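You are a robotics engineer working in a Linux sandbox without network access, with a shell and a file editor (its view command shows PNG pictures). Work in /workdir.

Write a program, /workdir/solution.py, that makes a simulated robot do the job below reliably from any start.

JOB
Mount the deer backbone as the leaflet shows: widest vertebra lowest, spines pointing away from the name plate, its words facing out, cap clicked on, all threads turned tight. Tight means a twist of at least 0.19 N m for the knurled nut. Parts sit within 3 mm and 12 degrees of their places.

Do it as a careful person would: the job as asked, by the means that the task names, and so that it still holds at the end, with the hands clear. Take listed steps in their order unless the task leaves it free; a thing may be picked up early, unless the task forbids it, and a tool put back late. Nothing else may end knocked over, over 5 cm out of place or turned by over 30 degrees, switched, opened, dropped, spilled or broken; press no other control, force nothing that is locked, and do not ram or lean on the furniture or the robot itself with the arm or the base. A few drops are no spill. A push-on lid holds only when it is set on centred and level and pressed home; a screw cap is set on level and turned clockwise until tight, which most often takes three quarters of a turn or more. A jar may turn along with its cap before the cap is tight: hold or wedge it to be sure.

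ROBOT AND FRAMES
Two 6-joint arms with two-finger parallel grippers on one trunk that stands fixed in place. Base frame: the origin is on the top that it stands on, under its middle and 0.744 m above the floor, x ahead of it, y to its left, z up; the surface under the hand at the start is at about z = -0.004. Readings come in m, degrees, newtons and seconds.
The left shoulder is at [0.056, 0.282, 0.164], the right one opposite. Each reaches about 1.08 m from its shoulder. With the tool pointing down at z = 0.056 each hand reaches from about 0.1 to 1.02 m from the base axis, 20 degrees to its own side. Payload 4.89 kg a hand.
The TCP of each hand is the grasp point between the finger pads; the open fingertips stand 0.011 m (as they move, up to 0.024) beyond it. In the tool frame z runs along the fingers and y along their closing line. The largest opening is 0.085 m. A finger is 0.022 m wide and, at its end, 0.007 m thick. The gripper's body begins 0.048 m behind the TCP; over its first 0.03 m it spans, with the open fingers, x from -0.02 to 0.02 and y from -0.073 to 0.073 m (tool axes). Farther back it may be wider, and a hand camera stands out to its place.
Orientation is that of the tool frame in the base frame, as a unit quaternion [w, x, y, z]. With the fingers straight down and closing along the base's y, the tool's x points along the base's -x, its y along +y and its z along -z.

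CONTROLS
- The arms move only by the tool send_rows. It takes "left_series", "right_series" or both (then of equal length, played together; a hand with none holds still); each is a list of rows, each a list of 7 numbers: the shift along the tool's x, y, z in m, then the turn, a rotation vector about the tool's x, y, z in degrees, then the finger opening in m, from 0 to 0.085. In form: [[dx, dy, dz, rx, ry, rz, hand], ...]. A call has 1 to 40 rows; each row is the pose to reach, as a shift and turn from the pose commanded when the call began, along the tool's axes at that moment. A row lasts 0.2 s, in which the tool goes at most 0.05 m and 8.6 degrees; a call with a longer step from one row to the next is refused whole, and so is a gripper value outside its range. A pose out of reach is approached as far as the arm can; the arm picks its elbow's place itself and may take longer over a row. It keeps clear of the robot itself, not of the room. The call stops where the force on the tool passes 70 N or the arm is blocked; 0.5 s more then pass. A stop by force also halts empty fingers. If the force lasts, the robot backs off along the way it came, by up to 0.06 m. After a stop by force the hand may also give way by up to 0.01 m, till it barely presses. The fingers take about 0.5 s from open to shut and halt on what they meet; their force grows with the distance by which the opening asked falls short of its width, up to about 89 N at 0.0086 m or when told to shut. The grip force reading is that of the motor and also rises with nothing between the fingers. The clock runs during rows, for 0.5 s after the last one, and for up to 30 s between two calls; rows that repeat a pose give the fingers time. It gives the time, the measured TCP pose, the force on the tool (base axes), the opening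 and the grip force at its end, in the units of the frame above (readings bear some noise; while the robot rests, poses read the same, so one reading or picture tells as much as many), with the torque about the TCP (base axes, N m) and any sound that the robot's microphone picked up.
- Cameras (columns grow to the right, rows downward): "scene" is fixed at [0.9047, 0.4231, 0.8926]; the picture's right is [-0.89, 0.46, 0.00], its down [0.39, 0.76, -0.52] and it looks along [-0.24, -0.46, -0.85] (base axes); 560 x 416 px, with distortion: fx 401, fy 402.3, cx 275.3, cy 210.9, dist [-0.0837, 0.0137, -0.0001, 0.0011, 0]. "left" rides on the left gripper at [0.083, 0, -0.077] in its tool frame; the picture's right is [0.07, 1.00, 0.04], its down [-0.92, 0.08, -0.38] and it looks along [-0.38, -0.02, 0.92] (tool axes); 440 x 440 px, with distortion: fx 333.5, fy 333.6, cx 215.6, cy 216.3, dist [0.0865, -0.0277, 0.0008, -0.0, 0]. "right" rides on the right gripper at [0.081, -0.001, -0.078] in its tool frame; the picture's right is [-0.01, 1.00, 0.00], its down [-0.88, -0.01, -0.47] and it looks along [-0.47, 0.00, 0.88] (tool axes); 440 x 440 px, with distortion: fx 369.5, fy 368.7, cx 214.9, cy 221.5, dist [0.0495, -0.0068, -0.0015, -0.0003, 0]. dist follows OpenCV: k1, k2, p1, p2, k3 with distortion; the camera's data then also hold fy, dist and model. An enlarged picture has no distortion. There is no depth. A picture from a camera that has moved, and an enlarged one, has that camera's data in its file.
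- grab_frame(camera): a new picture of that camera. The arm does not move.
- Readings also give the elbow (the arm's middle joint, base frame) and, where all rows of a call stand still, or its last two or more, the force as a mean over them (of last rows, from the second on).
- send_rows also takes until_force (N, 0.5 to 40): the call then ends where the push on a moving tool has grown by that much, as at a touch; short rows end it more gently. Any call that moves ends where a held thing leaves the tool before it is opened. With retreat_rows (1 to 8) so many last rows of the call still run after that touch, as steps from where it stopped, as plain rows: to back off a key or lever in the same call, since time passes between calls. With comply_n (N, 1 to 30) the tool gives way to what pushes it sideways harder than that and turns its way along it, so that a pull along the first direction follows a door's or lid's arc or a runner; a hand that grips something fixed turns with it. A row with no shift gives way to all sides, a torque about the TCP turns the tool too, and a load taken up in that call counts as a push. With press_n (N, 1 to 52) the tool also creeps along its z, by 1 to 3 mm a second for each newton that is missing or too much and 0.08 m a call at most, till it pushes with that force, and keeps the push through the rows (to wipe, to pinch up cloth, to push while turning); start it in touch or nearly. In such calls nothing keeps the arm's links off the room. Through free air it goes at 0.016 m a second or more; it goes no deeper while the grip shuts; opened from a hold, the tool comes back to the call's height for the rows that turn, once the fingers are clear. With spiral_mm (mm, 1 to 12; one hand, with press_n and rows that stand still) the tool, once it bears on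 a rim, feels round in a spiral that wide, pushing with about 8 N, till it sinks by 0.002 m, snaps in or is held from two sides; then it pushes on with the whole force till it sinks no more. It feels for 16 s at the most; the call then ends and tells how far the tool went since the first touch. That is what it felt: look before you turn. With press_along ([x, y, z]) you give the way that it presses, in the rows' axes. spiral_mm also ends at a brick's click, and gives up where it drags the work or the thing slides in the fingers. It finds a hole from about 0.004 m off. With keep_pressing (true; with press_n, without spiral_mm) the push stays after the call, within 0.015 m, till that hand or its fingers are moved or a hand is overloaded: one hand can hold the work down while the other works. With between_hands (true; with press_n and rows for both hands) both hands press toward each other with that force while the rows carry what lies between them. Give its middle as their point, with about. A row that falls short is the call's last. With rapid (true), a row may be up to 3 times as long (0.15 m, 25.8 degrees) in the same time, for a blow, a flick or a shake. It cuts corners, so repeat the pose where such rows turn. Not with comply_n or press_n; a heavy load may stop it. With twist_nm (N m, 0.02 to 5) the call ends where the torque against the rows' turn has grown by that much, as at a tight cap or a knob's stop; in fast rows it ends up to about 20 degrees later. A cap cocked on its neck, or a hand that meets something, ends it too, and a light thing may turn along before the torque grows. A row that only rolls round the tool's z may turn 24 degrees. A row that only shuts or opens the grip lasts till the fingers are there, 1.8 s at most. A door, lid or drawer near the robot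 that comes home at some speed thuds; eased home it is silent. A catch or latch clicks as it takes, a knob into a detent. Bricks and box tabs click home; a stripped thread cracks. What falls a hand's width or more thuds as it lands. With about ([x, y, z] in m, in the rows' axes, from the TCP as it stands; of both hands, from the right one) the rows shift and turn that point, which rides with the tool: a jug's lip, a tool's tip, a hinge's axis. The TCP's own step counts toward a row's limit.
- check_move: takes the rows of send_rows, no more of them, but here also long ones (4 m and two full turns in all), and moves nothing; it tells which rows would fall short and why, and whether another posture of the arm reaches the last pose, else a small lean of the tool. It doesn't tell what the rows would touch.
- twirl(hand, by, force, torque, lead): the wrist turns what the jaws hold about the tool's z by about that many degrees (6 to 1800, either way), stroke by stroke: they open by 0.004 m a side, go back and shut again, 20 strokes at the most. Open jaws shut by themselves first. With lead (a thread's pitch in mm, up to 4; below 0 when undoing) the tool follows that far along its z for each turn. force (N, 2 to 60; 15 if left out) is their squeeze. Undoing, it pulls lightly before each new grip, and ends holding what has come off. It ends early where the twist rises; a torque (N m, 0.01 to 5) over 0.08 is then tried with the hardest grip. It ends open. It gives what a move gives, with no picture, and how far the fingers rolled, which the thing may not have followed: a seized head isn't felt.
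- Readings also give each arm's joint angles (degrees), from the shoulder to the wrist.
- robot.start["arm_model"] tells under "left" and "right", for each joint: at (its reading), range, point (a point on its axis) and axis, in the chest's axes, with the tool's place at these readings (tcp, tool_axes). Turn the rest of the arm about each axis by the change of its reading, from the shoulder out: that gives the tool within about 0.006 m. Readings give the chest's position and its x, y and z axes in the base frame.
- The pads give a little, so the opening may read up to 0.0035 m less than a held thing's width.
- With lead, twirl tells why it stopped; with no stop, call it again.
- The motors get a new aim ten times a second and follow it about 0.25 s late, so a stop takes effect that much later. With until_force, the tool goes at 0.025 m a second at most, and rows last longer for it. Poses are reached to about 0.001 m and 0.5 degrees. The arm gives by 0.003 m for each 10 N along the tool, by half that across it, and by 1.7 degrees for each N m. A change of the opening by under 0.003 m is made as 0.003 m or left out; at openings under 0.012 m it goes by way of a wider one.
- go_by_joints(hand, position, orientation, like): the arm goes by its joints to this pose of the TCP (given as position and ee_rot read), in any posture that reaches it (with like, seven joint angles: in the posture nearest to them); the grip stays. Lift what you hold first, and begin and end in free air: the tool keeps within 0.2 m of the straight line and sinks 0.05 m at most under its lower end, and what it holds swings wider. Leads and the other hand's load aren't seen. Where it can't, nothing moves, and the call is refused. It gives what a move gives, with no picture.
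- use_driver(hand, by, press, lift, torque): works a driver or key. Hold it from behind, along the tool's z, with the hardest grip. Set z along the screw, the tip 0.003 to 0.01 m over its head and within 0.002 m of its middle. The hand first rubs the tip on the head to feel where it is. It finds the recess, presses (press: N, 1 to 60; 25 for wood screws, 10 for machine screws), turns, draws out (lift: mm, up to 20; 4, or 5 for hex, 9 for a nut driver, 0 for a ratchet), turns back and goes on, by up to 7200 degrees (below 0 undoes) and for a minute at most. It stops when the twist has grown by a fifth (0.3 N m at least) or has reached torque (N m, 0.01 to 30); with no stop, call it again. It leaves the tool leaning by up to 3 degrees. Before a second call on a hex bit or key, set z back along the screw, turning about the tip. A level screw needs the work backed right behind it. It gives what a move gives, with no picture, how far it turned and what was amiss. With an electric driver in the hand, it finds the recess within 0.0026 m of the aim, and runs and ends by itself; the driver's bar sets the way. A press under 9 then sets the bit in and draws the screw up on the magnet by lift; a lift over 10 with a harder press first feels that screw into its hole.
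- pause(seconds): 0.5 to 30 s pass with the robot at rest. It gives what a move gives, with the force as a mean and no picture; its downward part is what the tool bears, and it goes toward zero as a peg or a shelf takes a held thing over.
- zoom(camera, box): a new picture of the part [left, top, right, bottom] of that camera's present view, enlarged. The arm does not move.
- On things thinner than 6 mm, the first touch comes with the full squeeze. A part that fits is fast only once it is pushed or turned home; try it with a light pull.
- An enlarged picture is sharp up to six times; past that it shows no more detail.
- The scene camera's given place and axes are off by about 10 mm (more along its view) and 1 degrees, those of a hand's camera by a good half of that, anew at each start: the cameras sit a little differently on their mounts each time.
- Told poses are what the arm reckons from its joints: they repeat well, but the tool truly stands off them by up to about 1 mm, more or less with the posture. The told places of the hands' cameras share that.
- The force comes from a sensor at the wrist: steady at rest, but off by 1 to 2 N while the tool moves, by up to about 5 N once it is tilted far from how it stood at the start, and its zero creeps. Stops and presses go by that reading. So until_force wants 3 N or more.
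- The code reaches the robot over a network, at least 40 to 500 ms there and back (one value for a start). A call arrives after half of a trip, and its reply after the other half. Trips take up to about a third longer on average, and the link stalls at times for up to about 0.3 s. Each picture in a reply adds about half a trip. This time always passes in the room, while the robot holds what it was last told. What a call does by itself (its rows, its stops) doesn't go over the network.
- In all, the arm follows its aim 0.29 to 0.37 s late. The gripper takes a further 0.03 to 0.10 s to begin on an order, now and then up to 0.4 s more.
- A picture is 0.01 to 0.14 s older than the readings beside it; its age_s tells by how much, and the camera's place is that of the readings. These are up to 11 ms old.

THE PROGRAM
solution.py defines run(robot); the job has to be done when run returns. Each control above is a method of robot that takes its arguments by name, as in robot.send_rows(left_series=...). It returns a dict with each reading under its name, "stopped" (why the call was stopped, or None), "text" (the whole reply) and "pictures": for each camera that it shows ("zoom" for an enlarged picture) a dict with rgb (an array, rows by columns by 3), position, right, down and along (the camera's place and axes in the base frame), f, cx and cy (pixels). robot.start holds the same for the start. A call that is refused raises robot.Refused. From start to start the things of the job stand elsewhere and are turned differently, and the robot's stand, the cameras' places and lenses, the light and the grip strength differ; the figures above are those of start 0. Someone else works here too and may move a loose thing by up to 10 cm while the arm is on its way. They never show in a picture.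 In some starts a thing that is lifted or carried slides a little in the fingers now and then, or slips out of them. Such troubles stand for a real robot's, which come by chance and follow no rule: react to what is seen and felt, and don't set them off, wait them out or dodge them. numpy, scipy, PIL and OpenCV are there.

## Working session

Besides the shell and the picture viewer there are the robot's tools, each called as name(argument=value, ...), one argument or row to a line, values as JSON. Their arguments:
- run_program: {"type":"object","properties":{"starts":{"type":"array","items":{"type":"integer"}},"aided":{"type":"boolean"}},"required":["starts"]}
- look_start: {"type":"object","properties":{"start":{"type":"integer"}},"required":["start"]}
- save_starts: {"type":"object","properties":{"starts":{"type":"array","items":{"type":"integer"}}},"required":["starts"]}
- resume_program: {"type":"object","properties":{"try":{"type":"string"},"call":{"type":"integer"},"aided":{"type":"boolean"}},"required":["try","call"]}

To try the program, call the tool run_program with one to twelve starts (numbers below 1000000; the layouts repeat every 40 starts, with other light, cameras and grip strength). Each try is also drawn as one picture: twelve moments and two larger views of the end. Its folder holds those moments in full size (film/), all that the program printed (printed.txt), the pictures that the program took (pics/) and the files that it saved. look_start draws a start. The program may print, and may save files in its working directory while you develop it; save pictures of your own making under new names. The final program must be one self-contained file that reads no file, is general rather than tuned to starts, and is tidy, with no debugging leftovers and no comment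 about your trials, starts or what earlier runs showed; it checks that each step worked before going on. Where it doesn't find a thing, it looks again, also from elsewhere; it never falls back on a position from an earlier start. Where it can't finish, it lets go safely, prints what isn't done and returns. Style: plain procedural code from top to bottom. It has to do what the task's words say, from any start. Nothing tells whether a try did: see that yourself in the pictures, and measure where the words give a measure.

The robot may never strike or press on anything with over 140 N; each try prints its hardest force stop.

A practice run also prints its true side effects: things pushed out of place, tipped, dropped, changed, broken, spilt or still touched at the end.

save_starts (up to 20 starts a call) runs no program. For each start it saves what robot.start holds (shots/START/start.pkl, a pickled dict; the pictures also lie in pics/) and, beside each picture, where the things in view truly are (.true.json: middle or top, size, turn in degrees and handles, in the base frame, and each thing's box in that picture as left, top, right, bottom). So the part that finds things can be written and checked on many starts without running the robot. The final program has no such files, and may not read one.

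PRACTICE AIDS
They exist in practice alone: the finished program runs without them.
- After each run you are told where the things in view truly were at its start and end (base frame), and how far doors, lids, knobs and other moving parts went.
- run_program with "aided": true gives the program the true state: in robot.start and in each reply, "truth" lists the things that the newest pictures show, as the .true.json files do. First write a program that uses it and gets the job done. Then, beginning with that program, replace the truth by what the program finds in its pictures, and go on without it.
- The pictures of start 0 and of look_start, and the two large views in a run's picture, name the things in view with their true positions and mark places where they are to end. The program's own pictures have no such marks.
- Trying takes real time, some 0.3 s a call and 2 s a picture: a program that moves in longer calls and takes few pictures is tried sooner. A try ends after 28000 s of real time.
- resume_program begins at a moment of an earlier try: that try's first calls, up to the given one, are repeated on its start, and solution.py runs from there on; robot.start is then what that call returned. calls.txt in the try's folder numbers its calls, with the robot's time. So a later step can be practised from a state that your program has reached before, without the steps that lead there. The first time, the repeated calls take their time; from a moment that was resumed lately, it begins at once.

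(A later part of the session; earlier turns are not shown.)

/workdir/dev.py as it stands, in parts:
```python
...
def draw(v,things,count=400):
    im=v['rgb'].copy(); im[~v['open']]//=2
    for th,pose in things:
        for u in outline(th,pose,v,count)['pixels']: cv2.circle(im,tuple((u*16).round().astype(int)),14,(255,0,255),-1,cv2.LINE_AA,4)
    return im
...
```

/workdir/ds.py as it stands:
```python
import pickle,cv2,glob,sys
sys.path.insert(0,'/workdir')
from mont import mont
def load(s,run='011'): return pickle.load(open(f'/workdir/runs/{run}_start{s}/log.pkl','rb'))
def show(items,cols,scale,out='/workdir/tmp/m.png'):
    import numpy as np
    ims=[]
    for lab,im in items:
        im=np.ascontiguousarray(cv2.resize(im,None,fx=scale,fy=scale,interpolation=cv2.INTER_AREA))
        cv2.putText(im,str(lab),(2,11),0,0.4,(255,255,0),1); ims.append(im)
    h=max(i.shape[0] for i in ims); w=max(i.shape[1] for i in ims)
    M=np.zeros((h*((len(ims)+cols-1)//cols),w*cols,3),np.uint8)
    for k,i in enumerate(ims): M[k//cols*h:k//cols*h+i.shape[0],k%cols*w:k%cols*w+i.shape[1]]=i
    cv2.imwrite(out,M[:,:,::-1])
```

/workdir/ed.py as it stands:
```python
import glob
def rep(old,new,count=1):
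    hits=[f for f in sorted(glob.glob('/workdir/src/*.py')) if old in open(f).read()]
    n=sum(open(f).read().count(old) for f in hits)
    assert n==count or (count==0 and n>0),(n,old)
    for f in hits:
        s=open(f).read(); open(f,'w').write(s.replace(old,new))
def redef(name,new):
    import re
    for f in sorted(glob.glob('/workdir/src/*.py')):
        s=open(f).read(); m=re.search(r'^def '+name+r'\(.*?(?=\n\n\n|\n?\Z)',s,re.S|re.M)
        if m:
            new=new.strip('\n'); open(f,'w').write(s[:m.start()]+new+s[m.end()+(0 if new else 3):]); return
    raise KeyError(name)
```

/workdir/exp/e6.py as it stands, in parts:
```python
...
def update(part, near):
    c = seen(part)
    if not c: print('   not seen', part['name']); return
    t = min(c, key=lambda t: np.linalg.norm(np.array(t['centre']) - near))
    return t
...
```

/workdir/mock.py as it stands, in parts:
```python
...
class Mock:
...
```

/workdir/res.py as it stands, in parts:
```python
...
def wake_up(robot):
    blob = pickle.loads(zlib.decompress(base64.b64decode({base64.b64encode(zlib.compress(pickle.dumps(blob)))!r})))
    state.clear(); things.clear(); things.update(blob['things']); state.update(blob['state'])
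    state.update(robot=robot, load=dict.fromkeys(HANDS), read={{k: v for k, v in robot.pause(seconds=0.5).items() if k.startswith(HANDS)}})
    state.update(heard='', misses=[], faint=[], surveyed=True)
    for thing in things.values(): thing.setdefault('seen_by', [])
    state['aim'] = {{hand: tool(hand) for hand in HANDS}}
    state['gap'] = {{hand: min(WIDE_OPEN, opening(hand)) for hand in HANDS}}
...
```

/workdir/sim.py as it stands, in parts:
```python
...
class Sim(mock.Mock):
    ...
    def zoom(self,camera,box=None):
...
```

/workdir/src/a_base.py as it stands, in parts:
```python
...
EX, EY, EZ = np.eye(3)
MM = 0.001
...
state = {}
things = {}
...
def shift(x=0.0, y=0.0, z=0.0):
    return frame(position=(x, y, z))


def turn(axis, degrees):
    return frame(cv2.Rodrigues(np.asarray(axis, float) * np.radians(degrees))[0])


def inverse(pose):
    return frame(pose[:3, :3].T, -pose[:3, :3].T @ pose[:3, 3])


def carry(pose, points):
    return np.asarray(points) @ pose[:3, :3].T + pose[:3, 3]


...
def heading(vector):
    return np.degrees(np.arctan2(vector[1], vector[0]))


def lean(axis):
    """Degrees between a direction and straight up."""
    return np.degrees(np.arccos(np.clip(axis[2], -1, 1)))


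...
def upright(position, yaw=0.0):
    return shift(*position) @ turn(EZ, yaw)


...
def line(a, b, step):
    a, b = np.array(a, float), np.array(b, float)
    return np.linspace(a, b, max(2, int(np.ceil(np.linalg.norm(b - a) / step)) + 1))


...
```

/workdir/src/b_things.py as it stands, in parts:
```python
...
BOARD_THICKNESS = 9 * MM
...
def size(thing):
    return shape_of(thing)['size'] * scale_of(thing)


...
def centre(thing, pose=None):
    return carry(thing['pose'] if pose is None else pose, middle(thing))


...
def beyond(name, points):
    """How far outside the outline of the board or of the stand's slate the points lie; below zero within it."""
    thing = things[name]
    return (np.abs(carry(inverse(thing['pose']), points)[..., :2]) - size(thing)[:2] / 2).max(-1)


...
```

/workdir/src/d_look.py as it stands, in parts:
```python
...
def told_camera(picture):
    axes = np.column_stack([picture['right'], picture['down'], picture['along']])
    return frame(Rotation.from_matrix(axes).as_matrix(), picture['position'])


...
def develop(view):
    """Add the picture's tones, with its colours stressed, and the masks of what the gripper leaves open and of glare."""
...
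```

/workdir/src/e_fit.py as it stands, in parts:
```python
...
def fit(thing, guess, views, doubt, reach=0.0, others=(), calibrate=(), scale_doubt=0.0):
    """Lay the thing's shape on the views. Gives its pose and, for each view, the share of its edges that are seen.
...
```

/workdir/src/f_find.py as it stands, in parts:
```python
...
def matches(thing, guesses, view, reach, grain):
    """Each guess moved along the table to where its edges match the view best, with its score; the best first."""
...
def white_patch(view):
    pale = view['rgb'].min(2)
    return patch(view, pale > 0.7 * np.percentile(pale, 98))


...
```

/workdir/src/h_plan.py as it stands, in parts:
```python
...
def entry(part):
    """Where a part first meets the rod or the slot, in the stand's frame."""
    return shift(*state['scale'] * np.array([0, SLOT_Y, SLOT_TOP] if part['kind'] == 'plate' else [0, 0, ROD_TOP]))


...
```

View /workdir/tmp/m.png

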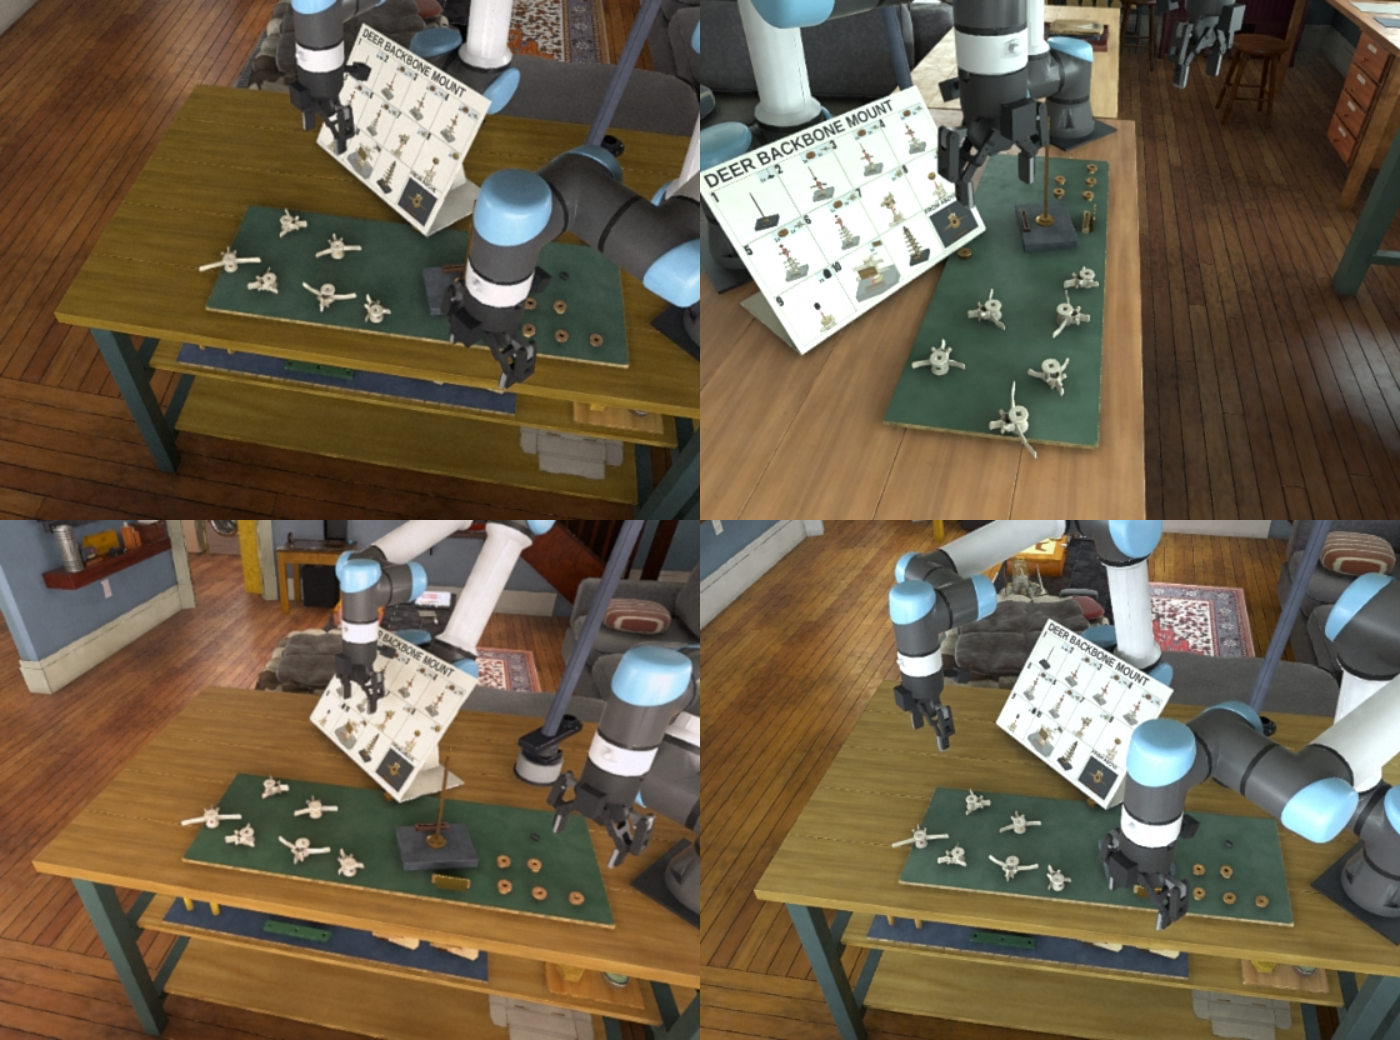

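```bash
cd /workdir && sed -n '/^def fit(/,$p' src/e_fit.py; cat dev.py | head -40; wc -l mock.py sim.py; cat sim.py | cut -c1-220; cat all.sh slow.sh
```

```text
def fit(thing, guess, views, doubt, reach=0.0, others=(), calibrate=(), scale_doubt=0.0):
    """Lay the thing's shape on the views. Gives its pose and, for each view, the share of its edges that are seen.

    doubt is how far the guess may be off: along x, y and z in m, then about x, y and z in degrees. With reach, each
    view is first searched that far round the guess. The cameras named in calibrate and the kit's scale are corrected too.
    """
    grain, views = shape_of(thing)['grain'], [vivid(view) if thing['kind'] == 'cap' else view for view in views]
    doubts = np.r_[doubt[:3], np.radians(doubt[3:]), scale_doubt,
                   np.concatenate([CAMERA_DOUBT * (hand in calibrate) for hand in HANDS]),
                   np.repeat([VIEW_DOUBT[view['hand'] in [*state['stand_z'], *calibrate]] for view in views], 2) * (len(views) > 1)]
    pose, moved = guess.copy(), np.zeros(len(doubts))
    for spread in ([None] if reach else []) + [2.2 * grain, 1.6 * grain, 1.1 * grain, 0.8 * grain, 0.6 * grain, 0.5 * grain, 0.5 * grain]:
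        pivot = carry(pose, middle(thing))
        matrices, misses, support = [np.eye(len(doubts))], [-moved], []
        for number, view in enumerate(views):
            edge = outline(thing, pose, view, others=others)
            if len(edge['points']) < 12:
                support.append(0.0)
                continue
            lens, normals = camera(view), edge['normals']
            first = next(k for k, earlier in enumerate(views) if np.allclose(earlier['told'], view['told'], atol=3e-4))
            own = slice(19 + 2 * first, 21 + 2 * first)
            local = carry(inverse(lens), edge['points'])
            density = view['f'] / local[:, 2]
            if spread is None:
                offsets, weights = normals @ best_shift(view, edge, reach, grain)[0], np.ones(len(normals))
            else:
                pixels = edge['pixels'] + density[:, None] * (moved * doubts)[own]
                width = np.clip(spread * np.median(density), 1.2, 16)
                offsets, clear = edge_offsets(view, pixels, normals, width)
                weights = clear * np.exp(-0.5 * (offsets / width) ** 2)
                support.append(backing(edge, weights))
            pull = np.c_[normals, -(normals * local[:, :2]).sum(1) / local[:, 2]]
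            world = pull @ lens[:3, :3].T
            matrix = np.zeros((len(normals), len(doubts)))
            matrix[:, :7] = np.c_[world, np.cross(edge['points'] - pivot, world),
                                  (world * (edge['points'] - pose[:3, 3])).sum(1)]
            column = 7 + 6 * HANDS.index(view['hand'])
            matrix[:, column:column + 6] = -np.c_[pull, np.cross(local, pull)]
            matrix[:, own] = normals
            trust = np.sqrt(weights) / np.maximum(grain, 1.5 / density)
            matrices.append(matrix * doubts * trust[:, None])
            misses.append(offsets / density * trust)
        matrix, miss = np.vstack(matrices), np.concatenate(misses)
        change = np.linalg.solve(matrix.T @ matrix, matrix.T @ miss)
        moved += change
        change *= doubts
        pose = shift(*(pivot + change[:3])) @ turn(change[3:6], np.degrees(1)) @ shift(*-pivot) @ pose
        state['scale'] *= 1 + change[6]
        for hand, part in zip(HANDS, (change[7:13], change[13:19])):
            state['correction'][hand] = state['correction'][hand] @ shift(*part[:3]) @ turn(part[3:], np.degrees(1))
    return pose, np.array(support)


# exec'd by dev scripts: loads the sources and dataset helpers
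import sys,glob,time,pickle; sys.path.insert(0,'/workdir')
from ds import load, show
import mock
for _f in sorted(glob.glob('/workdir/src/*.py')): exec(compile(open(_f).read(),_f,'exec'))
np.set_printoptions(precision=2,suppress=True,linewidth=170)
STARTS=(1,3,4,5,7,8,12,13,18)
KIND = {'slate': 'stand', 'loin ': 'bone', 'cork ': 'disc', 'name ': 'plate', 'knurl': 'nut', 'acorn': 'cap'}
def kind_of(t): return KIND.get(t['name'][:5]) or ('leaflet' if 'leaflet' in t['name'] else 'board' if 'board' in t['name'] else None)
def thing_of(t):
    k=kind_of(t); th=dict(kind=k,name=k)
    if k=='bone': th['rank']=int(round((126.3-1000*t['size'][0]/state['scale'])/14.6))
    return th
def true_pose(t):
    th=thing_of(t); c=np.array(t['centre'])
    if th['kind']=='stand': return upright([c[0],c[1],t['foot_top_z'][0]],t['yaw'])
    if th['kind']=='board': return upright(c,t['yaw'])
    if th['kind']=='leaflet': return upright([c[0],c[1],t['foot_top_z'][0]],t['yaw'])@shift(y=-0.0965)
    if th['kind']=='cap' and t['tilt']>45: return upright(c,t['yaw'])@turn(EX,-90)@shift(*-middle(th))
    return upright(c,t['yaw'])@shift(*-middle(th))
def open_start(s,run='011',cal=True):
    wake_up(mock.Mock(s)); L=load(s,run)
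    st=[t for t in L['truth'] if 'slate' in t['name']][0]; state['scale']=st['size'][2]/0.2513; state['board_z']=st['foot_top_z'][0]
    L['stand']=true_pose(st)
    if cal:
        c=pickle.load(open(f'/workdir/tmp/cal{s}.pkl','rb')); state['scale']=c['scale']; state['correction']=c['correction']; L['stand_fit']=c['pose']
    for v in L['views']: develop(v)
    return L
def draw(v,things,count=400):
    im=v['rgb'].copy(); im[~v['open']]//=2
    for th,pose in things:
        for u in outline(th,pose,v,count)['pixels']: cv2.circle(im,tuple((u*16).round().astype(int)),14,(255,0,255),-1,cv2.LINE_AA,4)
    return im
def err(pose,true): return np.r_[1000*(pose[:3,3]-true[:3,3]),turn_vector(pose@inverse(true))]
def nearest_truth(v,kind):
    c=[t for t in v['truth'] if kind_of(t)==kind]
    return min(c,key=lambda t:np.linalg.norm(project(v,np.array(t['centre']))-220)+1000*np.linalg.norm(camera(v)[:3,3]-t['centre'])) if c else None
   54 mock.py
  247 sim.py
  301 total
"""Offline stand-in: renders the nominal shapes, with crude grasping. Catches logic errors only."""
import sys,glob,time,pickle,os,types
import numpy as np, cv2
import mock
from scipy.spatial import ConvexHull
def load_src(extra=()):
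    m=types.ModuleType('sol')
    for f in sorted(glob.glob('/workdir/src/*.py'))+list(extra): exec(compile(open(f).read(),f,'exec'),m.__dict__)
    return m
W=load_src()
shift,turn,upright,carry,inverse,EX,EY,EZ,MM=W.shift,W.turn,W.upright,W.carry,W.inverse,W.EX,W.EY,W.EZ,W.MM
KIND={'slate':'stand','loin ':'bone','cork ':'disc','name ':'plate','knurl':'nut','acorn':'cap'}
COL=dict(stand=(70,72,85),bone=(215,205,175),disc=(160,110,70),nut=(170,140,50),cap=(35,35,38),plate=(150,110,40),holder=(120,80,50),pedestal=(90,70,50),leaflet=(250,250,245),board=(60,95,80))
HULLS={}
def hulls(t):
    key=(t['kind'],t['rank'] if t['kind']=='bone' else None)
    if key not in HULLS:
        s,m=W.KINDS[t['kind']][0](*([t['rank']] if t['kind']=='bone' else []))
        HULLS[key]=([ConvexHull(x*MM) for x in s],m)
    return HULLS[key]
class Sim(mock.Mock):
    def __init__(self,s,seed=0,events=()):
        super().__init__(s); self.rng=rng=np.random.default_rng(s+100*seed); T=self.truth; self.events=list(events)
        st=[t for t in T if 'slate' in t['name']][0]; W.state.update(scale=st['size'][2]/0.2513,board_z=st['foot_top_z'][0]); z=W.state['board_z']
        self.w=w=[]
        for t in T:
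            k=KIND.get(t['name'][:5])
            if not k: continue
            th=dict(kind=k,name=k,rank=int(round((126.3-1000*t['size'][0]/W.state['scale'])/14.6)),on=False); c=np.array(t['centre'])
            if k=='stand': th['pose']=upright([c[0],c[1],z],t['yaw'])
            elif k=='cap': th['pose']=upright(c,t['yaw'])@turn(EX,-90)@shift(*-W.middle(th))
            else: th['pose']=upright(c,t['yaw'])@shift(*-W.middle(th))
            w.append(th)
            if k=='disc': w.append(dict(kind='pedestal',pose=th['pose'].copy()))
            if k=='plate': w.append(dict(kind='holder',pose=upright([c[0],c[1],z],t['yaw'])))
        b=[t for t in T if 'board' in t['name']]; l=[t for t in T if 'leaflet' in t['name']]
        if l: L=upright([*l[0]['centre'][:2],z-0.009],l[0]['yaw'])@shift(y=-0.0965)
        if b: B=upright([*b[0]['centre'][:2],z],b[0]['yaw'])
        if not b and not l:
            P=np.array([t['pose'][:2,3] for t in w],np.float32); (x,y),(a,c),yaw=cv2.minAreaRect(P); yaw=(yaw if a>c else yaw+90)%180; B=upright([x,y,z],yaw)
        if not l: L=B@shift(-0.02,0.205,-0.009)
        elif not b: B=L@shift(0.03,-0.2,0.009)
        if s==0: L=upright([0.224,-0.165,z-0.009],105)@shift(y=-0.0965)
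        if os.path.exists(f'/workdir/tmp/bl{s}.pkl'):
            B,L=pickle.load(open(f'/workdir/tmp/bl{s}.pkl','rb')); B[2,3]=z; L[2,3]=z-0.009
        w+=[dict(kind='board',pose=B),dict(kind='leaflet',pose=L)]
        self.by={t['kind']:t for t in w}; self.home=L.copy()
        self.err={h:shift(*rng.normal(0,0.004,3))@turn(rng.normal(0,0.45,3),1) for h in self.T}
        self.held={h:None for h in self.T}; self.stack=30.5*MM*W.state['scale']; self.turned=0; self.clicked=False; self.heard=None; self.F={h:0 for h in self.T}; self.Q={h:0 for h in self.T}
        self.log=[]
    def reply(self,stopped=None):
        r=super().reply(); r['stopped']=stopped
        for h in self.T: r[h+'_wrist_force']=[0,0,self.F[h]]; r[h+'_ft_torque']=[0,0,self.Q[h]]
        if self.heard: r['heard']=self.heard; self.heard=None
        return r
    def meets(self,h,rows):
        W.state['shoulder']={k:np.array([0.06,0.42*W.SIDE[k],0.164]) for k in self.T}
        other=W.arm_cloud(W.OTHER[h],self.T[W.OTHER[h]]); last=W.cloud_distance(W.arm_cloud(h,self.T[h]),other)
        if last>0.12 and max(np.linalg.norm(r[:3])+np.linalg.norm(r[3:5])/150 for r in rows)<0.07: return None
        for i,r in enumerate(rows):
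            d=W.cloud_distance(W.arm_cloud(h,self.T[h]@shift(*r[:3])@turn(r[3:6],1)),other)
            if d<0.022 and d<last-0.0005: return i
            last=d
    def check_move(self,left_series=None,right_series=None):
        i=self.meets('left' if left_series else 'right',left_series or right_series); self.checked=(left_series or right_series)[0] if i is None else None
        if i is not None: self.refusals=getattr(self,'refusals',0)+1
        return dict(text='every row is in reach' if i is None else 'would fall short',stopped=None)
    def send_rows(self,left_series=None,right_series=None,**kw):
        h='left' if left_series else 'right'; rows=left_series or right_series
        i=None if rows[0]==getattr(self,'checked',None) else self.meets(h,rows)
        if i is not None: print('  SIM arms meet'); rows[i:]=[rows[i-1] if i else [0]*6+[rows[0][6]]]
        h='left' if left_series else 'right'; rows=left_series or right_series; g0=self.gap[h]; T0=self.T[h].copy(); stopped=None; k=W.state['scale']
        super().send_rows(left_series,right_series); g=self.gap[h]; T=self.T[h]; stand=self.by['stand']['pose']
        if 'until_force' in kw: self.t+=max(0,np.linalg.norm(T[:3,3]-T0[:3,3])/0.025-0.2*len(rows))
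        self.log.append((h,[T0@shift(*r[:3])@turn(r[3:6],1) for r in rows],g,self.held[h] and self.held[h][0]))
        if self.held[h] is None and g<g0-0.002:
            for t in self.w:
                if t['kind'] in ('stand','board','holder','pedestal') or t['kind']=='cap' and t['on']: continue
                p=carry(inverse(T)@t['pose'],np.vstack([W.shape_of(t)['cloud'],*([W.line([x,y,0],[x,y,0.0314],0.0005) for x in (-.0292,.0292) for y in (-.0015,.0015)] if t['kind']=='plate' else []),*W.shape_of(t)['solids
                if m.any() and np.ptp(p[m,1])+0.001>g:
                    t['pose']=T@shift(y=-(p[m,1].max()+p[m,1].min())/2)@inverse(T)@t['pose'] if not t.get('on') else t['pose']
                    self.held[h]=(t,inverse(T)@t['pose'],np.ptp(p[m,1])); break
        self.F[h]=0; self.Q[h]=0
        if self.held[h]:
            t,rel,wd=self.held[h]
            if t.get('on') and t['kind']=='nut' and self.by['cap']['on']:
                for o in self.w:
                    if g<wd and (o.get('on') or o['kind']=='stand'): o['pose']=T@inverse(T0)@o['pose']
                if g>wd: print('  SIM stand turned to',round(W.heading(stand[:3,0])),stand[:3,3].round(4))
            elif t.get('on') and t['kind']=='nut':
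                if g<wd:
                    d=rows[-1][5]; room=2900-self.turned
                    if 'twist_nm' in kw and d>room+12: self.T[h]=T0@turn(EZ,room+12); d=room+12; stopped='twist'
                    self.turned+=d; self.Q[h]=0.008*max(0,self.turned-2900); t['pose']=stand@shift(z=self.stack+0.006*max(0,1-self.turned/2900))
                    self.F[h]=max(0,(t['pose'][2,3]-(T@rel)[2,3])*8000) if self.turned>=2900 else 0
            elif not t.get('on'): t['pose']=T@rel
            if g<wd+0.001:
                self.gap[h]=max(g,wd-0.002)
                if not t.get('on') and t['kind']!='leaflet':
                    low=W.cloud_of(t,t['pose'])[:,2].min()-W.state['board_z']; loc=inverse(stand)@t['pose']
                    if t['kind']=='plate' and np.hypot(loc[0,3],loc[1,3]-W.SLOT_Y*k)<0.002: low=loc[2,3]-W.SLOT_FLOOR*k
                    if t['kind']=='cap' and np.hypot(*loc[:2,3])<0.002: low=loc[2,3]-(W.ROD_TOP-0.007)*k
                    if 'until_force' in kw and low<0: self.T[h]=shift(z=-low)@T; t['pose']=self.T[h]@rel; stopped='touch'
                    for e in list(self.events):
                        if e[0]=='slip' and e[1]==t['kind'] and t['pose'][2,3]>0.1:
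                            self.events.remove(e); self.release(t); self.held[h]=None; self.gap[h]=g; stopped='the thing left the tool'
            else: self.held[h]=None; self.release(t)
        else:
            cap=self.by['cap']
            tips=carry(inverse(stand)@T,[[x,0,W.fingertip(0)] for x in (-.011,.011)]); tip=tips[tips[:,2].argmin()]
            if g<0.002 and 'until_force' in kw and (np.abs(tip[:2])<[0.072,0.053]).all() and tip[2]<W.SLATE_TOP*k:
                self.T[h]=shift(z=W.SLATE_TOP*k-tip[2])@T; stopped='touch'
            if cap['on'] and np.linalg.norm(T[:2,3]-cap['pose'][:2,3])<0.01:
                pen=cap['pose'][2,3]+W.size(cap)[2]-(T[2,3]-(W.fingertip(0) if g<0.003 else -0.048))
                if 'until_force' in kw and pen>0.001: self.T[h]=shift(z=pen-0.001)@T; pen=0.001; stopped='touch'
                self.F[h]=max(0,pen*5000)
                if self.F[h]>30 and not self.clicked: self.clicked=True; self.heard='snap'
            for e in list(self.events):
                t=self.by[e[1]]
                if e[0]=='move' and np.linalg.norm(T[:3,3]-t['pose'][:3,3])<0.1:
                    self.events.remove(e); t['pose']=shift(*e[2])@t['pose']
        return self.reply(stopped)
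    def release(self,t):
        if t.get('on'): return
        stand=self.by['stand']['pose']; loc=inverse(stand)@t['pose']; k=W.state['scale']
        if t['kind']=='leaflet': t['pose']=upright([*t['pose'][:2,3],self.home[2,3]],W.heading(t['pose'][:3,0])); print('  SIM leaflet at',np.round(W.apart(t['pose'],self.home),3))
        elif t['kind']=='plate' and np.hypot(loc[0,3],loc[1,3]-W.SLOT_Y*k)<0.004 or np.hypot(*loc[:2,3])<0.004:
            os.environ.get('OR') or print('  SIM mounted',t['kind'],t['rank'] if t['kind']=='bone' else '',(loc[:3,3]*1000).round(1),W.turn_vector(loc).round(1),'t',round(self.t)); t['on']=True
            if t['kind'] in ('bone','disc'): t['pose']=stand@shift(z=self.stack); self.stack+=W.size(t)[2]
            if t['kind']=='nut': t['pose']=stand@shift(z=self.stack+0.006)
        else:
            R=t['pose'][:3,:3]; c=W.centre(t); z=R[:,2]*np.sign(R[2,2]); side=W.unit(EZ-R[2,2]*R[:,2])
            up={'plate':z if z[2]>0.997 else R[:,1]*np.sign(R[2,1]),'cap':side}.get(t['kind'],side if z[2]<0.2 else z)
            t['pose']=shift(*c)@turn(W.unit(np.cross(up,EZ)),W.lean(up))@shift(*-c)@t['pose']
            low=W.cloud_of(t,t['pose'])[:,2].min()-W.state['board_z']; t['pose']=shift(z=-low)@t['pose']; print('  SIM released',t['kind'],'from',round(low,4),'up',t['pose'][2,:3].round(1))
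    def zoom(self,camera,box=None):
        self.pics+=1; self.t+=0.4; p=dict(self.start['pictures'][camera]); n=p['rgb'].shape[0]
        if box is None: box=[0,0,n,n]; key=camera
        else: key='zoom'
        if min(box)<0 or max(box)>n: raise self.Refused(f'box {box}')
        m=n/(box[2]-box[0]); C=self.T[camera]@self.mount[camera]
        p.update(right=C[:3,0],down=C[:3,1],along=C[:3,2],position=C[:3,3],f=p['f']*m,cx=(p['cx']+.5-box[0])*m-.5,cy=(p['cy']+.5-box[1])*m-.5)
        im=self.render(C@self.err[camera],2*p['f'],2*p['cx']+.5,2*p['cy']+.5,2*n)
        im=cv2.GaussianBlur(cv2.resize(im,(n,n),interpolation=cv2.INTER_AREA),(0,0),0.8)
        p['rgb']=np.clip(im+self.rng.normal(0,2,im.shape),0,255).astype(np.uint8)
        return dict(pictures={key:p},stopped=None)
    def render(self,C,f,cx,cy,n):
        im=np.empty((n,n,3),np.float32); im[:]=(150,110,50); Z=np.full((n,n),9,np.float32); B=inverse(C); light=B[:3,:3]@W.unit(np.array([0.4,0.3,1]))
        u=((np.arange(n)-cx)/f).astype(np.float32); v=((np.arange(n)-cy)/f).astype(np.float32)
        def paint(polys,planes,cols):
            clipped=[]
            for P in polys:
                if P[:,2].min()<0.02:
                    Q=[]
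                    for a,b in zip(P,np.roll(P,-1,0)):
                        if a[2]>=0.02: Q.append(a)
                        if (a[2]>=0.02)!=(b[2]>=0.02): Q.append(a+(b-a)*(0.02-a[2])/(b[2]-a[2]))
                    P=np.array(Q).reshape(-1,3)
                clipped.append(P[:,:2]/P[:,2:]*f+[cx,cy])
            if not clipped: return
            A=np.vstack(clipped)
            if not len(A): return
            x0,y0=np.clip(A.min(0),0,n).astype(int); x1,y1=np.clip(A.max(0)+2,0,n).astype(int)
            if x1<=x0 or y1<=y0: return
            I=np.zeros((y1-y0,x1-x0),np.int32)
            for i,P in enumerate(clipped):
                if len(P): cv2.fillConvexPoly(I,np.round((P-[x0,y0])*16).astype(np.int32),i+1,cv2.LINE_8,4)
            r,c=np.nonzero(I); e=planes[I[r,c]-1]; i=I[r,c]-1; r+=y0; c+=x0
            z=-e[:,3]/np.minimum(e[:,0]*u[c]+e[:,1]*v[r]+e[:,2],-1e-6); ok=z<Z[r,c]
            Z[r[ok],c[ok]]=z[ok]; im[r[ok],c[ok]]=cols[i[ok]]
        for t in self.w:
            M=B@t['pose']; k=W.scale_of(t); H,marks=hulls(t); c=carry(M,W.middle(t)); R=np.linalg.norm(W.size(t))/2
            if c[2]>R and (np.abs(c[:2]/c[2]*f+[cx,cy]-n/2)>n/2+1.5*f*R/(c[2]-R)).any(): continue
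            for j,h in enumerate(H):
                N=h.equations[:,:3]@M[:3,:3].T; d=h.equations[:,3]*k-N@M[:3,3]; fr=d>1e-5; P=carry(M,h.points*k)
                col=np.array((170,130,50) if t['kind']=='stand' and j else COL[t['kind']])
                paint(P[h.simplices[fr]],np.c_[N,d][fr],col*(0.5+0.5*np.clip(N[fr]@light,0,1))[:,None])
            for j,(loop,nor,dep) in enumerate(marks+([(np.array([[u,-1.5,z0],[u+1.2,-1.5,z0],[u+1.2,-1.5,z1],[u,-1.5,z1]]),-EY,0.01) for a,z0,z1 in ((11.4,21,26),(18,12.2,16.6)) for u in np.arange(-a,a,2.4)] if t['kind']
                N=M[:3,:3]@nor; P=carry(M,loop*MM*k); d=-N@(P[0]+N*(dep*k+0.1+0.1*(dep>0))*MM)
                col=np.array(COL[t['kind']])*(0.25 if dep else 1.4 if t['kind'] in ('plate','cap') else 0.65)
                if d>0: paint([P],np.array([[*N,d]]),col[None])
        return im
def mixed(n,events=()):
    rng=np.random.default_rng(n); K=list(range(17))+list(range(18,36 if n>=1000 else 20))
    if n>=2000: K=[k for k in list(range(17))+list(range(18,39)) if k!=31]
    a,b,c=rng.choice(K,3)
    if n>=3000: a=rng.choice([1,6,8,12,14,16,25,27,32,33,36,38])
    if b==27: b=26
    B,C=Sim(b),Sim(c); D=Sim(rng.choice(K)) if n>=2000 else B; m=Sim(a,events=events); F=m.by['board']['pose']; z=W.state['board_z']
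    w=[m.by['board'],m.by['leaflet']]; W.things['board']=w[0]; W.things['stand']=dict(pose=None)
    if n>=2000:
        body=np.vstack([W.balls(W.line([0,0,0],[0,0,0.06],0.03),0.056),W.balls(W.line([-0.005,0,0.1],[-0.165,0,0.8],0.02),0.025)]+[W.balls(W.line([0.06,y,0],[0.06,y,0.164],0.03),0.075) for y in (-.42,.42)]+[W.balls(W.lin
        F0=F
        while True:
            F=w[0]['pose']=shift(*rng.normal(0,0.015,2))@F0@turn(EZ,rng.normal(0,3))
            L=F@upright([rng.normal(0.005,0.05),rng.normal(0.309,0.018),-0.009],rng.uniform(-8,8))@shift(y=-0.0965)
            if W.leaflet_room(L,body)>0.003: break
        w[1]['pose']=L; m.home=L.copy()
    def moved(src,kinds):
        out=[]
        for t in src.w:
            if t['kind'] in kinds: out.append(dict(t,pose=F@inverse(src.by['board']['pose'])@t['pose']))
        return out
    def cl(t): c=W.cloud_of(t,t['pose']); return c[c[:,2]<z+0.04]
    feet=np.vstack([W.balls(np.array([0.06,y,0])+W.rectangle(0.13,0.13,0),0.035) for y in(-.42,.42)])
    def free(t,g): return W.cloud_distance(cl(t),np.vstack([cl(o) for o in w[1:]]+[feet]))>g
    w+=moved(B,('disc','pedestal','plate','holder'))
    st=m.by['stand']
    while True:
        st['pose']=F@upright([rng.uniform(-.03,.21),rng.uniform(-.04,.115),0],rng.uniform(0,360))
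        if n>=2000: st['pose']=F@upright((inverse(D.by['board']['pose'])@D.by['stand']['pose'])[:3,3]*[1,1,0]+[*rng.normal(0,0.025,2),0],rng.uniform(0,360))
        if free(st,0.012) and W.beyond('board',st['pose'][:3,3])<-0.02: break
    w.append(st)
    for t in moved(B,('cap',))+moved(C,('nut','bone')):
        p0=t['pose'].copy(); c0=W.centre(t)
        for k in range(999):
            t['pose']=shift(*rng.normal(0,0.002*k,2))@shift(*c0)@turn(EZ,rng.uniform(0,360))@shift(*-c0)@p0
            P=W.cloud_of(t,t['pose'])[:,:3]; t['pose']=shift(z=W.ground(W.centre(t))-P[:,2].min())@t['pose']
            if free(t,0.015) and not 0<W.beyond('board', W.centre(t))<0.015 and W.beyond('board', W.centre(t))<(0.04 if t['kind']!='bone' else 0): break
        w.append(t)
    m.w=w; m.by={t['kind']:t for t in w}; print('  MIX',a,b,c,'stand',(st['pose'][:2,3]*1000).round(),round(W.heading((inverse(F)@st['pose'])[:3,0]))); return m
def oracle(S,m):
    m.render=lambda C,f,cx,cy,n: np.zeros((8,8,3),np.float32)
    S.develop=lambda v: dict(v,tones=np.zeros((440,440,3),np.float32),glare=np.zeros((440,440),bool),open=np.ones(v['rgb'].shape[:2],bool))
    parts=[t for t in m.w if t['kind'] not in ('board','leaflet','pedestal')]
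    def fit(thing,guess,views,doubt,reach=0,others=(),calibrate=(),scale_doubt=0):
        if calibrate: S.state['scale']=W.state['scale']
        F=views[0]['tool'] if S.DBG['stack'][-1]=='measure_hold' else np.eye(4)
        t=min((t for t in m.w if t['kind']==thing['kind']),key=lambda t:np.linalg.norm(t['pose'][:3,3]-(F@guess)[:3,3]))
        p=inverse(F)@t['pose']
        if thing['kind'] in ('nut','bone') and p[:3,2]@guess[:3,2]<0: return guess,np.full(len(views),0.45)
        if thing['kind'] in S.ROUND: p=W.frame(guess[:3,:3],p[:3,3])
        return (p,np.full(len(views),0.8)) if W.apart(p,guess)[0]<0.02 else (guess,np.full(len(views),0.1))
    S.fit=fit; S.matches=lambda th,g,*a:[(0.5,g[0])]
    S.find_board=S.refit_board=lambda *a: m.by['board']['pose'].copy(); S.find_leaflet=lambda *a: m.by['leaflet']['pose'].copy()
    S.unexplained=lambda v,but:[t['pose'][:3,3] for t in S.placed(*but)]
    S.spots=lambda v,known:np.array([p for p in (S.project(v,W.centre(t)*[1,1,0]) for t in parts if all(np.linalg.norm(t['pose'][:3,3]-k)>0.001 for k in known)) if (p>20).all() and (p<420).all()]).reshape(-1,2)
    S.recognise=lambda kinds,v,px,reach=0.03:[(0.8,dict(kind=t['kind'],rank=t.get('rank',0)),t['pose'].copy()) for t in parts if t['kind'] in kinds and not t.get('on') and np.linalg.norm((S.on_level(v,px,S.state['board_z
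if __name__=='__main__':
    os.chdir('/workdir/tmp')
    ev=eval(os.environ.get('EV','()'))
    for s in map(int,sys.argv[1:]):
        S=load_src(os.environ.get('EXP','').split()+['/workdir/exp/dbg.py']); m=(Sim if s<100 else mixed)(s,events=ev); t=time.time(); del m.start['truth']
        if os.environ.get('OR'): oracle(S,m)
        os.makedirs(f'/workdir/tmp/s{s}',exist_ok=True); os.chdir(f'/workdir/tmp/s{s}'); os.system('rm -f noway*')
        try: S.run(m)
        finally: print('START',s,'sim time',round(m.t),'calls',m.n,'ref',getattr(m,'refusals',0),'cpu',round(time.time()-t,1),'on',sum(bool(t.get('on')) for t in m.w),'leaflet',np.round(W.apart(m.by['leaflet']['pose'],m.
#!/bin/bash
# all.sh starts... : oracle mock on two cores
cd /workdir; export OMP_NUM_THREADS=1
printf '%s\n' "$@" | xargs -P2 -I{} sh -c 'OR=${OR-1} timeout 900 python sim.py {} > tmp/out{}.txt 2>&1'
for s in "$@"; do grep -v '^t ' tmp/out$s.txt | grep -v 'Not mounted: \[\]' | uniq -c | cut -c1-170; done
#!/bin/bash
# slow.sh N: troubles and slow steps in a mock log
grep -v "^ *[0-9.]* c[0-9]* *\. \|fit " /workdir/tmp/s$1/log.txt | sed 's/grasp={[^}]*}//' | cut -c1-170 | awk '{ if ((/ cpu /&& $NF+0>'${2-12}') || /TROUBLE|slide_leaflet \[|move_leaflet <|move_stand|refuge None|STUCK/) print }' | head -${3-30}
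```

```bash
cd /workdir && cat lv.py | head -20; ls -la runs/*/log.pkl | wc -l; du -sh runs; df -h . | tail -1; head -70 runs/047_start57/calls.txt | tr '\n' ';'; cat mock.py | head -30 | cut -c1-200
```

```text
# usage: lv.py DIR [views...] ; shows logged views with fitted outlines.  exec-able: defines open_log, use
import sys; sys.path.insert(0,'/workdir')
exec(open('/workdir/dev.py').read())
def open_log(d):
    d=d if '/' in d else f'/workdir/runs/{d.split("_")[0]}_start{d.split("_")[1]}'
    L=pickle.load(open(d+'/log.pkl','rb')); return L
def use(L,n):
    v=L['views'][n]; state.update(scale=v['scale'],correction=dict(v['correction']),board_z=v['board_z'],stand_z=v['stand_z']); things.clear(); things.update(v['things'])
    return dev_view(L,n)
def dev_view(L,n):
    v=L['views'][n]
    if 'rgb' not in v: v['rgb']=cv2.imdecode(v['png'],-1); develop(v)
    return v
def pic(L,n,plain=False):
    v=use(L,n); F=[f for f in L['fits'] if n in f['views']]
    if F and F[-1]['by']=='calibrate': use(L,min(max(F[-1]['views'])+1,len(L['views'])-1))
    if F and F[-1]['by']=='measure_hold': v=dict(v,told=inverse(v['tool'])@v['told'])
    T=[(F[-1]['thing'],F[-1]['pose'])] if F else [(t,t['pose']) for t in L['views'][min(n+1,len(L['views'])-1)]['things'].values() if t['pose'] is not None]
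    return (f"{n} {v['tag']}"+(f" {F[-1]['support'][F[-1]['views'].index(n)]:.2f}" if F else ''), v['rgb'] if plain else draw(v,T,150))
if __name__=='__main__':
121
13G	runs
/dev/vda        252G   20G   62G  24% /
1 3.7 s send_rows;2 4.0 s zoom;3 8.0 s send_rows;4 8.2 s zoom;5 9.2 s check_move;6 11.2 s send_rows;7 11.5 s check_move;8 14.7 s send_rows;9 15.0 s zoom;10 16.4 s zoom;11 17.1 s check_move;12 22.5 s send_rows;13 24.4 s send_rows;14 24.6 s zoom;15 25.0 s zoom;16 25.4 s zoom;17 25.9 s check_move;18 29.5 s send_rows;19 29.7 s zoom;20 30.1 s zoom;21 30.5 s zoom;22 31.0 s check_move;23 34.6 s send_rows;24 34.9 s zoom;25 35.3 s zoom;26 35.6 s zoom;27 36.1 s check_move;28 39.8 s send_rows;29 40.0 s zoom;30 40.4 s zoom;31 40.8 s zoom;32 41.6 s check_move;33 43.6 s send_rows;34 43.9 s zoom;35 44.4 s check_move;36 48.6 s send_rows;37 48.9 s zoom;38 49.4 s check_move;39 53.6 s send_rows;40 53.9 s zoom;41 55.0 s check_move;42 58.1 s send_rows;43 58.4 s zoom;44 58.8 s zoom;45 61.4 s zoom;46 63.4 s zoom;47 65.3 s zoom;48 67.4 s zoom;49 69.5 s zoom;50 71.5 s zoom;51 73.5 s zoom;52 75.4 s zoom;53 77.5 s zoom;54 79.5 s zoom;55 81.5 s zoom;56 83.4 s zoom;57 85.5 s check_move;58 87.9 s send_rows;59 88.2 s zoom;60 88.6 s zoom;61 91.0 s zoom;62 93.5 s zoom;63 96.0 s zoom;64 98.2 s zoom;65 100.6 s zoom;66 102.4 s zoom;67 104.4 s zoom;68 106.3 s zoom;69 108.2 s check_move;70 110.7 s send_rows;import pickle, json, sys, runpy, time
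import numpy as np
from scipy.spatial.transform import Rotation as Rot
def load_truth(s):
    T=json.load(open(f'/workdir/shots/{s}/pics/000_scene.true.json'))['things']
    return T
class Mock:
    class Refused(Exception): pass
    def __init__(self, s):
        self.start = pickle.load(open(f'/workdir/shots/{s}/start.pkl','rb')); self.truth = load_truth(s); self.start['truth'] = self.truth
        self.T = {}; self.gap = {}; self.mount = {}; self.t = 0; self.n = 0; self.pics = 0; self.mock = True
        for h in ('left','right'):
            q = self.start[h+'_ee_rot']; T = np.eye(4); T[:3,:3] = Rot.from_quat(q[1:]+q[:1]).as_matrix(); T[:3,3] = self.start[h+'_position']
            self.T[h] = T; self.gap[h] = 0.085
            p = self.start['pictures'][h]; C = np.eye(4); C[:3,:] = np.c_[p['right'],p['down'],p['along'],p['position']]
            self.mount[h] = np.linalg.inv(T) @ C; self.start[h+'_joint angles'][5]=90
    def reply(self):
        r = dict(t=self.t, stopped=None, text='')
        for h in self.T:
            q = Rot.from_matrix(self.T[h][:3,:3]).as_quat().round(3)
            r.update({h+'_position': list(self.T[h][:3,3].round(4)), h+'_ee_rot': [q[3],*q[:3]], h+'_wrist_force':[0,0,0], h+'_ft_torque':[0,0,0], h+'_finger_gap': self.gap[h], h+'_grip_force':60})
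            sd=1 if h=='left' else -1; d=self.T[h][:2,3]-[0.06,0.42*sd]; r[h+'_joint angles']=[-sd*np.degrees(np.arctan2(d[1],d[0])+sd*np.arcsin(min(1,0.134/np.hypot(*d)))),0,0,90,90,90,0]
        return r
    def send_rows(self, left_series=None, right_series=None, **kw):
        self.n += 1
        for h, rows in (('left',left_series),('right',right_series)):
            if rows is None: continue
            if not 1 <= len(rows) <= 40: raise self.Refused('rows')
            prev = np.eye(4)
            for r in rows:
```

```bash
cd /workdir && cat > tmp/e1.py <<'EOF'
from ed import *
redef('find_leaflet', '''def board_gap(pose):
    """How far the leaflet's lower edge keeps from the board at this pose; below zero where it reaches over it."""
    return beyond('board', carry(pose, line(-0.21 * EX, 0.21 * EX, 0.02))).min()


def is_on_board(pose):
    return board_gap(pose) < -0.012


def find_leaflet(views, near=None):
    """The leaflet's pose, from the white in the views; None if it isn't there.

    It faces the board from the robot's side. If it stands askew, with a corner on the board, it is not level.
    """
    leaflet, board, views = things['leaflet'], things['board']['pose'], [white_patch(view) for view in views]
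    found, stances = [], [(0, 0)]
    if near is None:
        near = board @ turn(EZ, 180 * (board[0, 1] > 0)) @ shift(y=size(things['board'])[1] / 2 + 0.06)
        stances += [(0.04, 36), (0.04, -36)]
    near = upright([*near[:2, 3], state['board_z'] - BOARD_THICKNESS], heading(near[:3, 0]))
    for view, (back, swing) in itertools.product(views, stances):
        guesses = [near @ shift(x, y + back) @ turn(EZ, yaw + swing)
                   for x in np.arange(-0.2, 0.21, 0.04) for y in (-0.04, 0, 0.04) for yaw in range(-16, 17, 4)]
        found += [fit(leaflet, pose, views, (0.03, 0.03, 0, 0, 0, 5), 0.03) for _, pose in matches(leaflet, guesses, view, 0.03, 7 * MM)[:3]]
    pose, support = max(found, key=lambda entry: entry[1].sum())
    for reach in (0.015, 0, 0) if is_on_board(pose) else ():
        pose, support = fit(leaflet, pose, views, (0.02, 0.02, 0.008, 3, 3, 3), reach)
    return pose if support.max() > 0.5 else None
''')
EOF
PYTHONPATH=. python tmp/e1.py
cat > tmp/f57.py <<'EOF'
exec(open('/workdir/dev.py').read()); import json
wake_up(mock.Mock(57)); state.update(board_z=0.002,scale=0.96); things['board']['pose']=upright([0.431,-0.03,0.002],132)
def V(n,hand):
    f=f'/workdir/runs/047_start57/pics/{n:03d}_zoom'; p=json.load(open(f+'.json')); told=told_camera(p)
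    return develop(dict(hand=hand,rgb=cv2.imread(f+'.png')[...,::-1].copy(),f=p['f'],told=told,centre=np.array([p['cx'],p['cy']]),tool=told@inverse(state['mount'][hand]),gap=0.085))
fs={int(f.split('/')[-1][:3]):json.load(open(f))['f'] for f in sorted(glob.glob('/workdir/runs/047_start57/pics/*zoom.json'))}
wide=[n for n,f in fs.items() if f<450]; print(wide)
L=things['leaflet']; out=[]
def rep(p): print(centre(L,p)*0+carry(p,[0,0.0965,0.1325])*1000,heading(p[:3,0]),lean(p[:3,2]),'gap',board_gap(p),'corners z',carry(p,np.array([[-.21,0,0],[.21,0,0],[-.21,.193,0],[.21,.193,0]]))[:,2]*1000)
vs=[V(2,'left'),V(5,'right')]; t=time.time(); p=find_leaflet(vs); print(time.time()-t); rep(p)
out+=[('ov',draw(v,[(L,p)])) for v in vs]
vs=[V(n,'left') for n in wide[7:13]]; p=find_leaflet(vs,p); rep(p)
out+=[('s',draw(v,[(L,p)])) for v in vs]
show(out,'/workdir/tmp/m.png') if 0 else cv2.imwrite('/workdir/tmp/m.png',np.vstack([np.hstack([o[1] for o in out[i:i+4]]) for i in (0,4)])[...,::-1])
EOF
OMP_NUM_THREADS=1 python tmp/f57.py
```

```text
[2, 5, 11, 17, 23, 29, 35, 51, 72, 88, 103, 115, 126, 137, 149, 159, 170, 180, 191, 199, 209, 221, 232]
1.1126141548156738
[ 247.89 -299.01  141.16] 87.31647102604121 2.935579369812106 gap -0.04984122728180776 corners z [-2.52 18.78 -1.11 20.18]
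[ 248.58 -317.44  114.81] 87.57739490702485 5.871180568208534 gap -0.026095412904303283 corners z [-31.21 -22.07 -11.92  -2.78]
```

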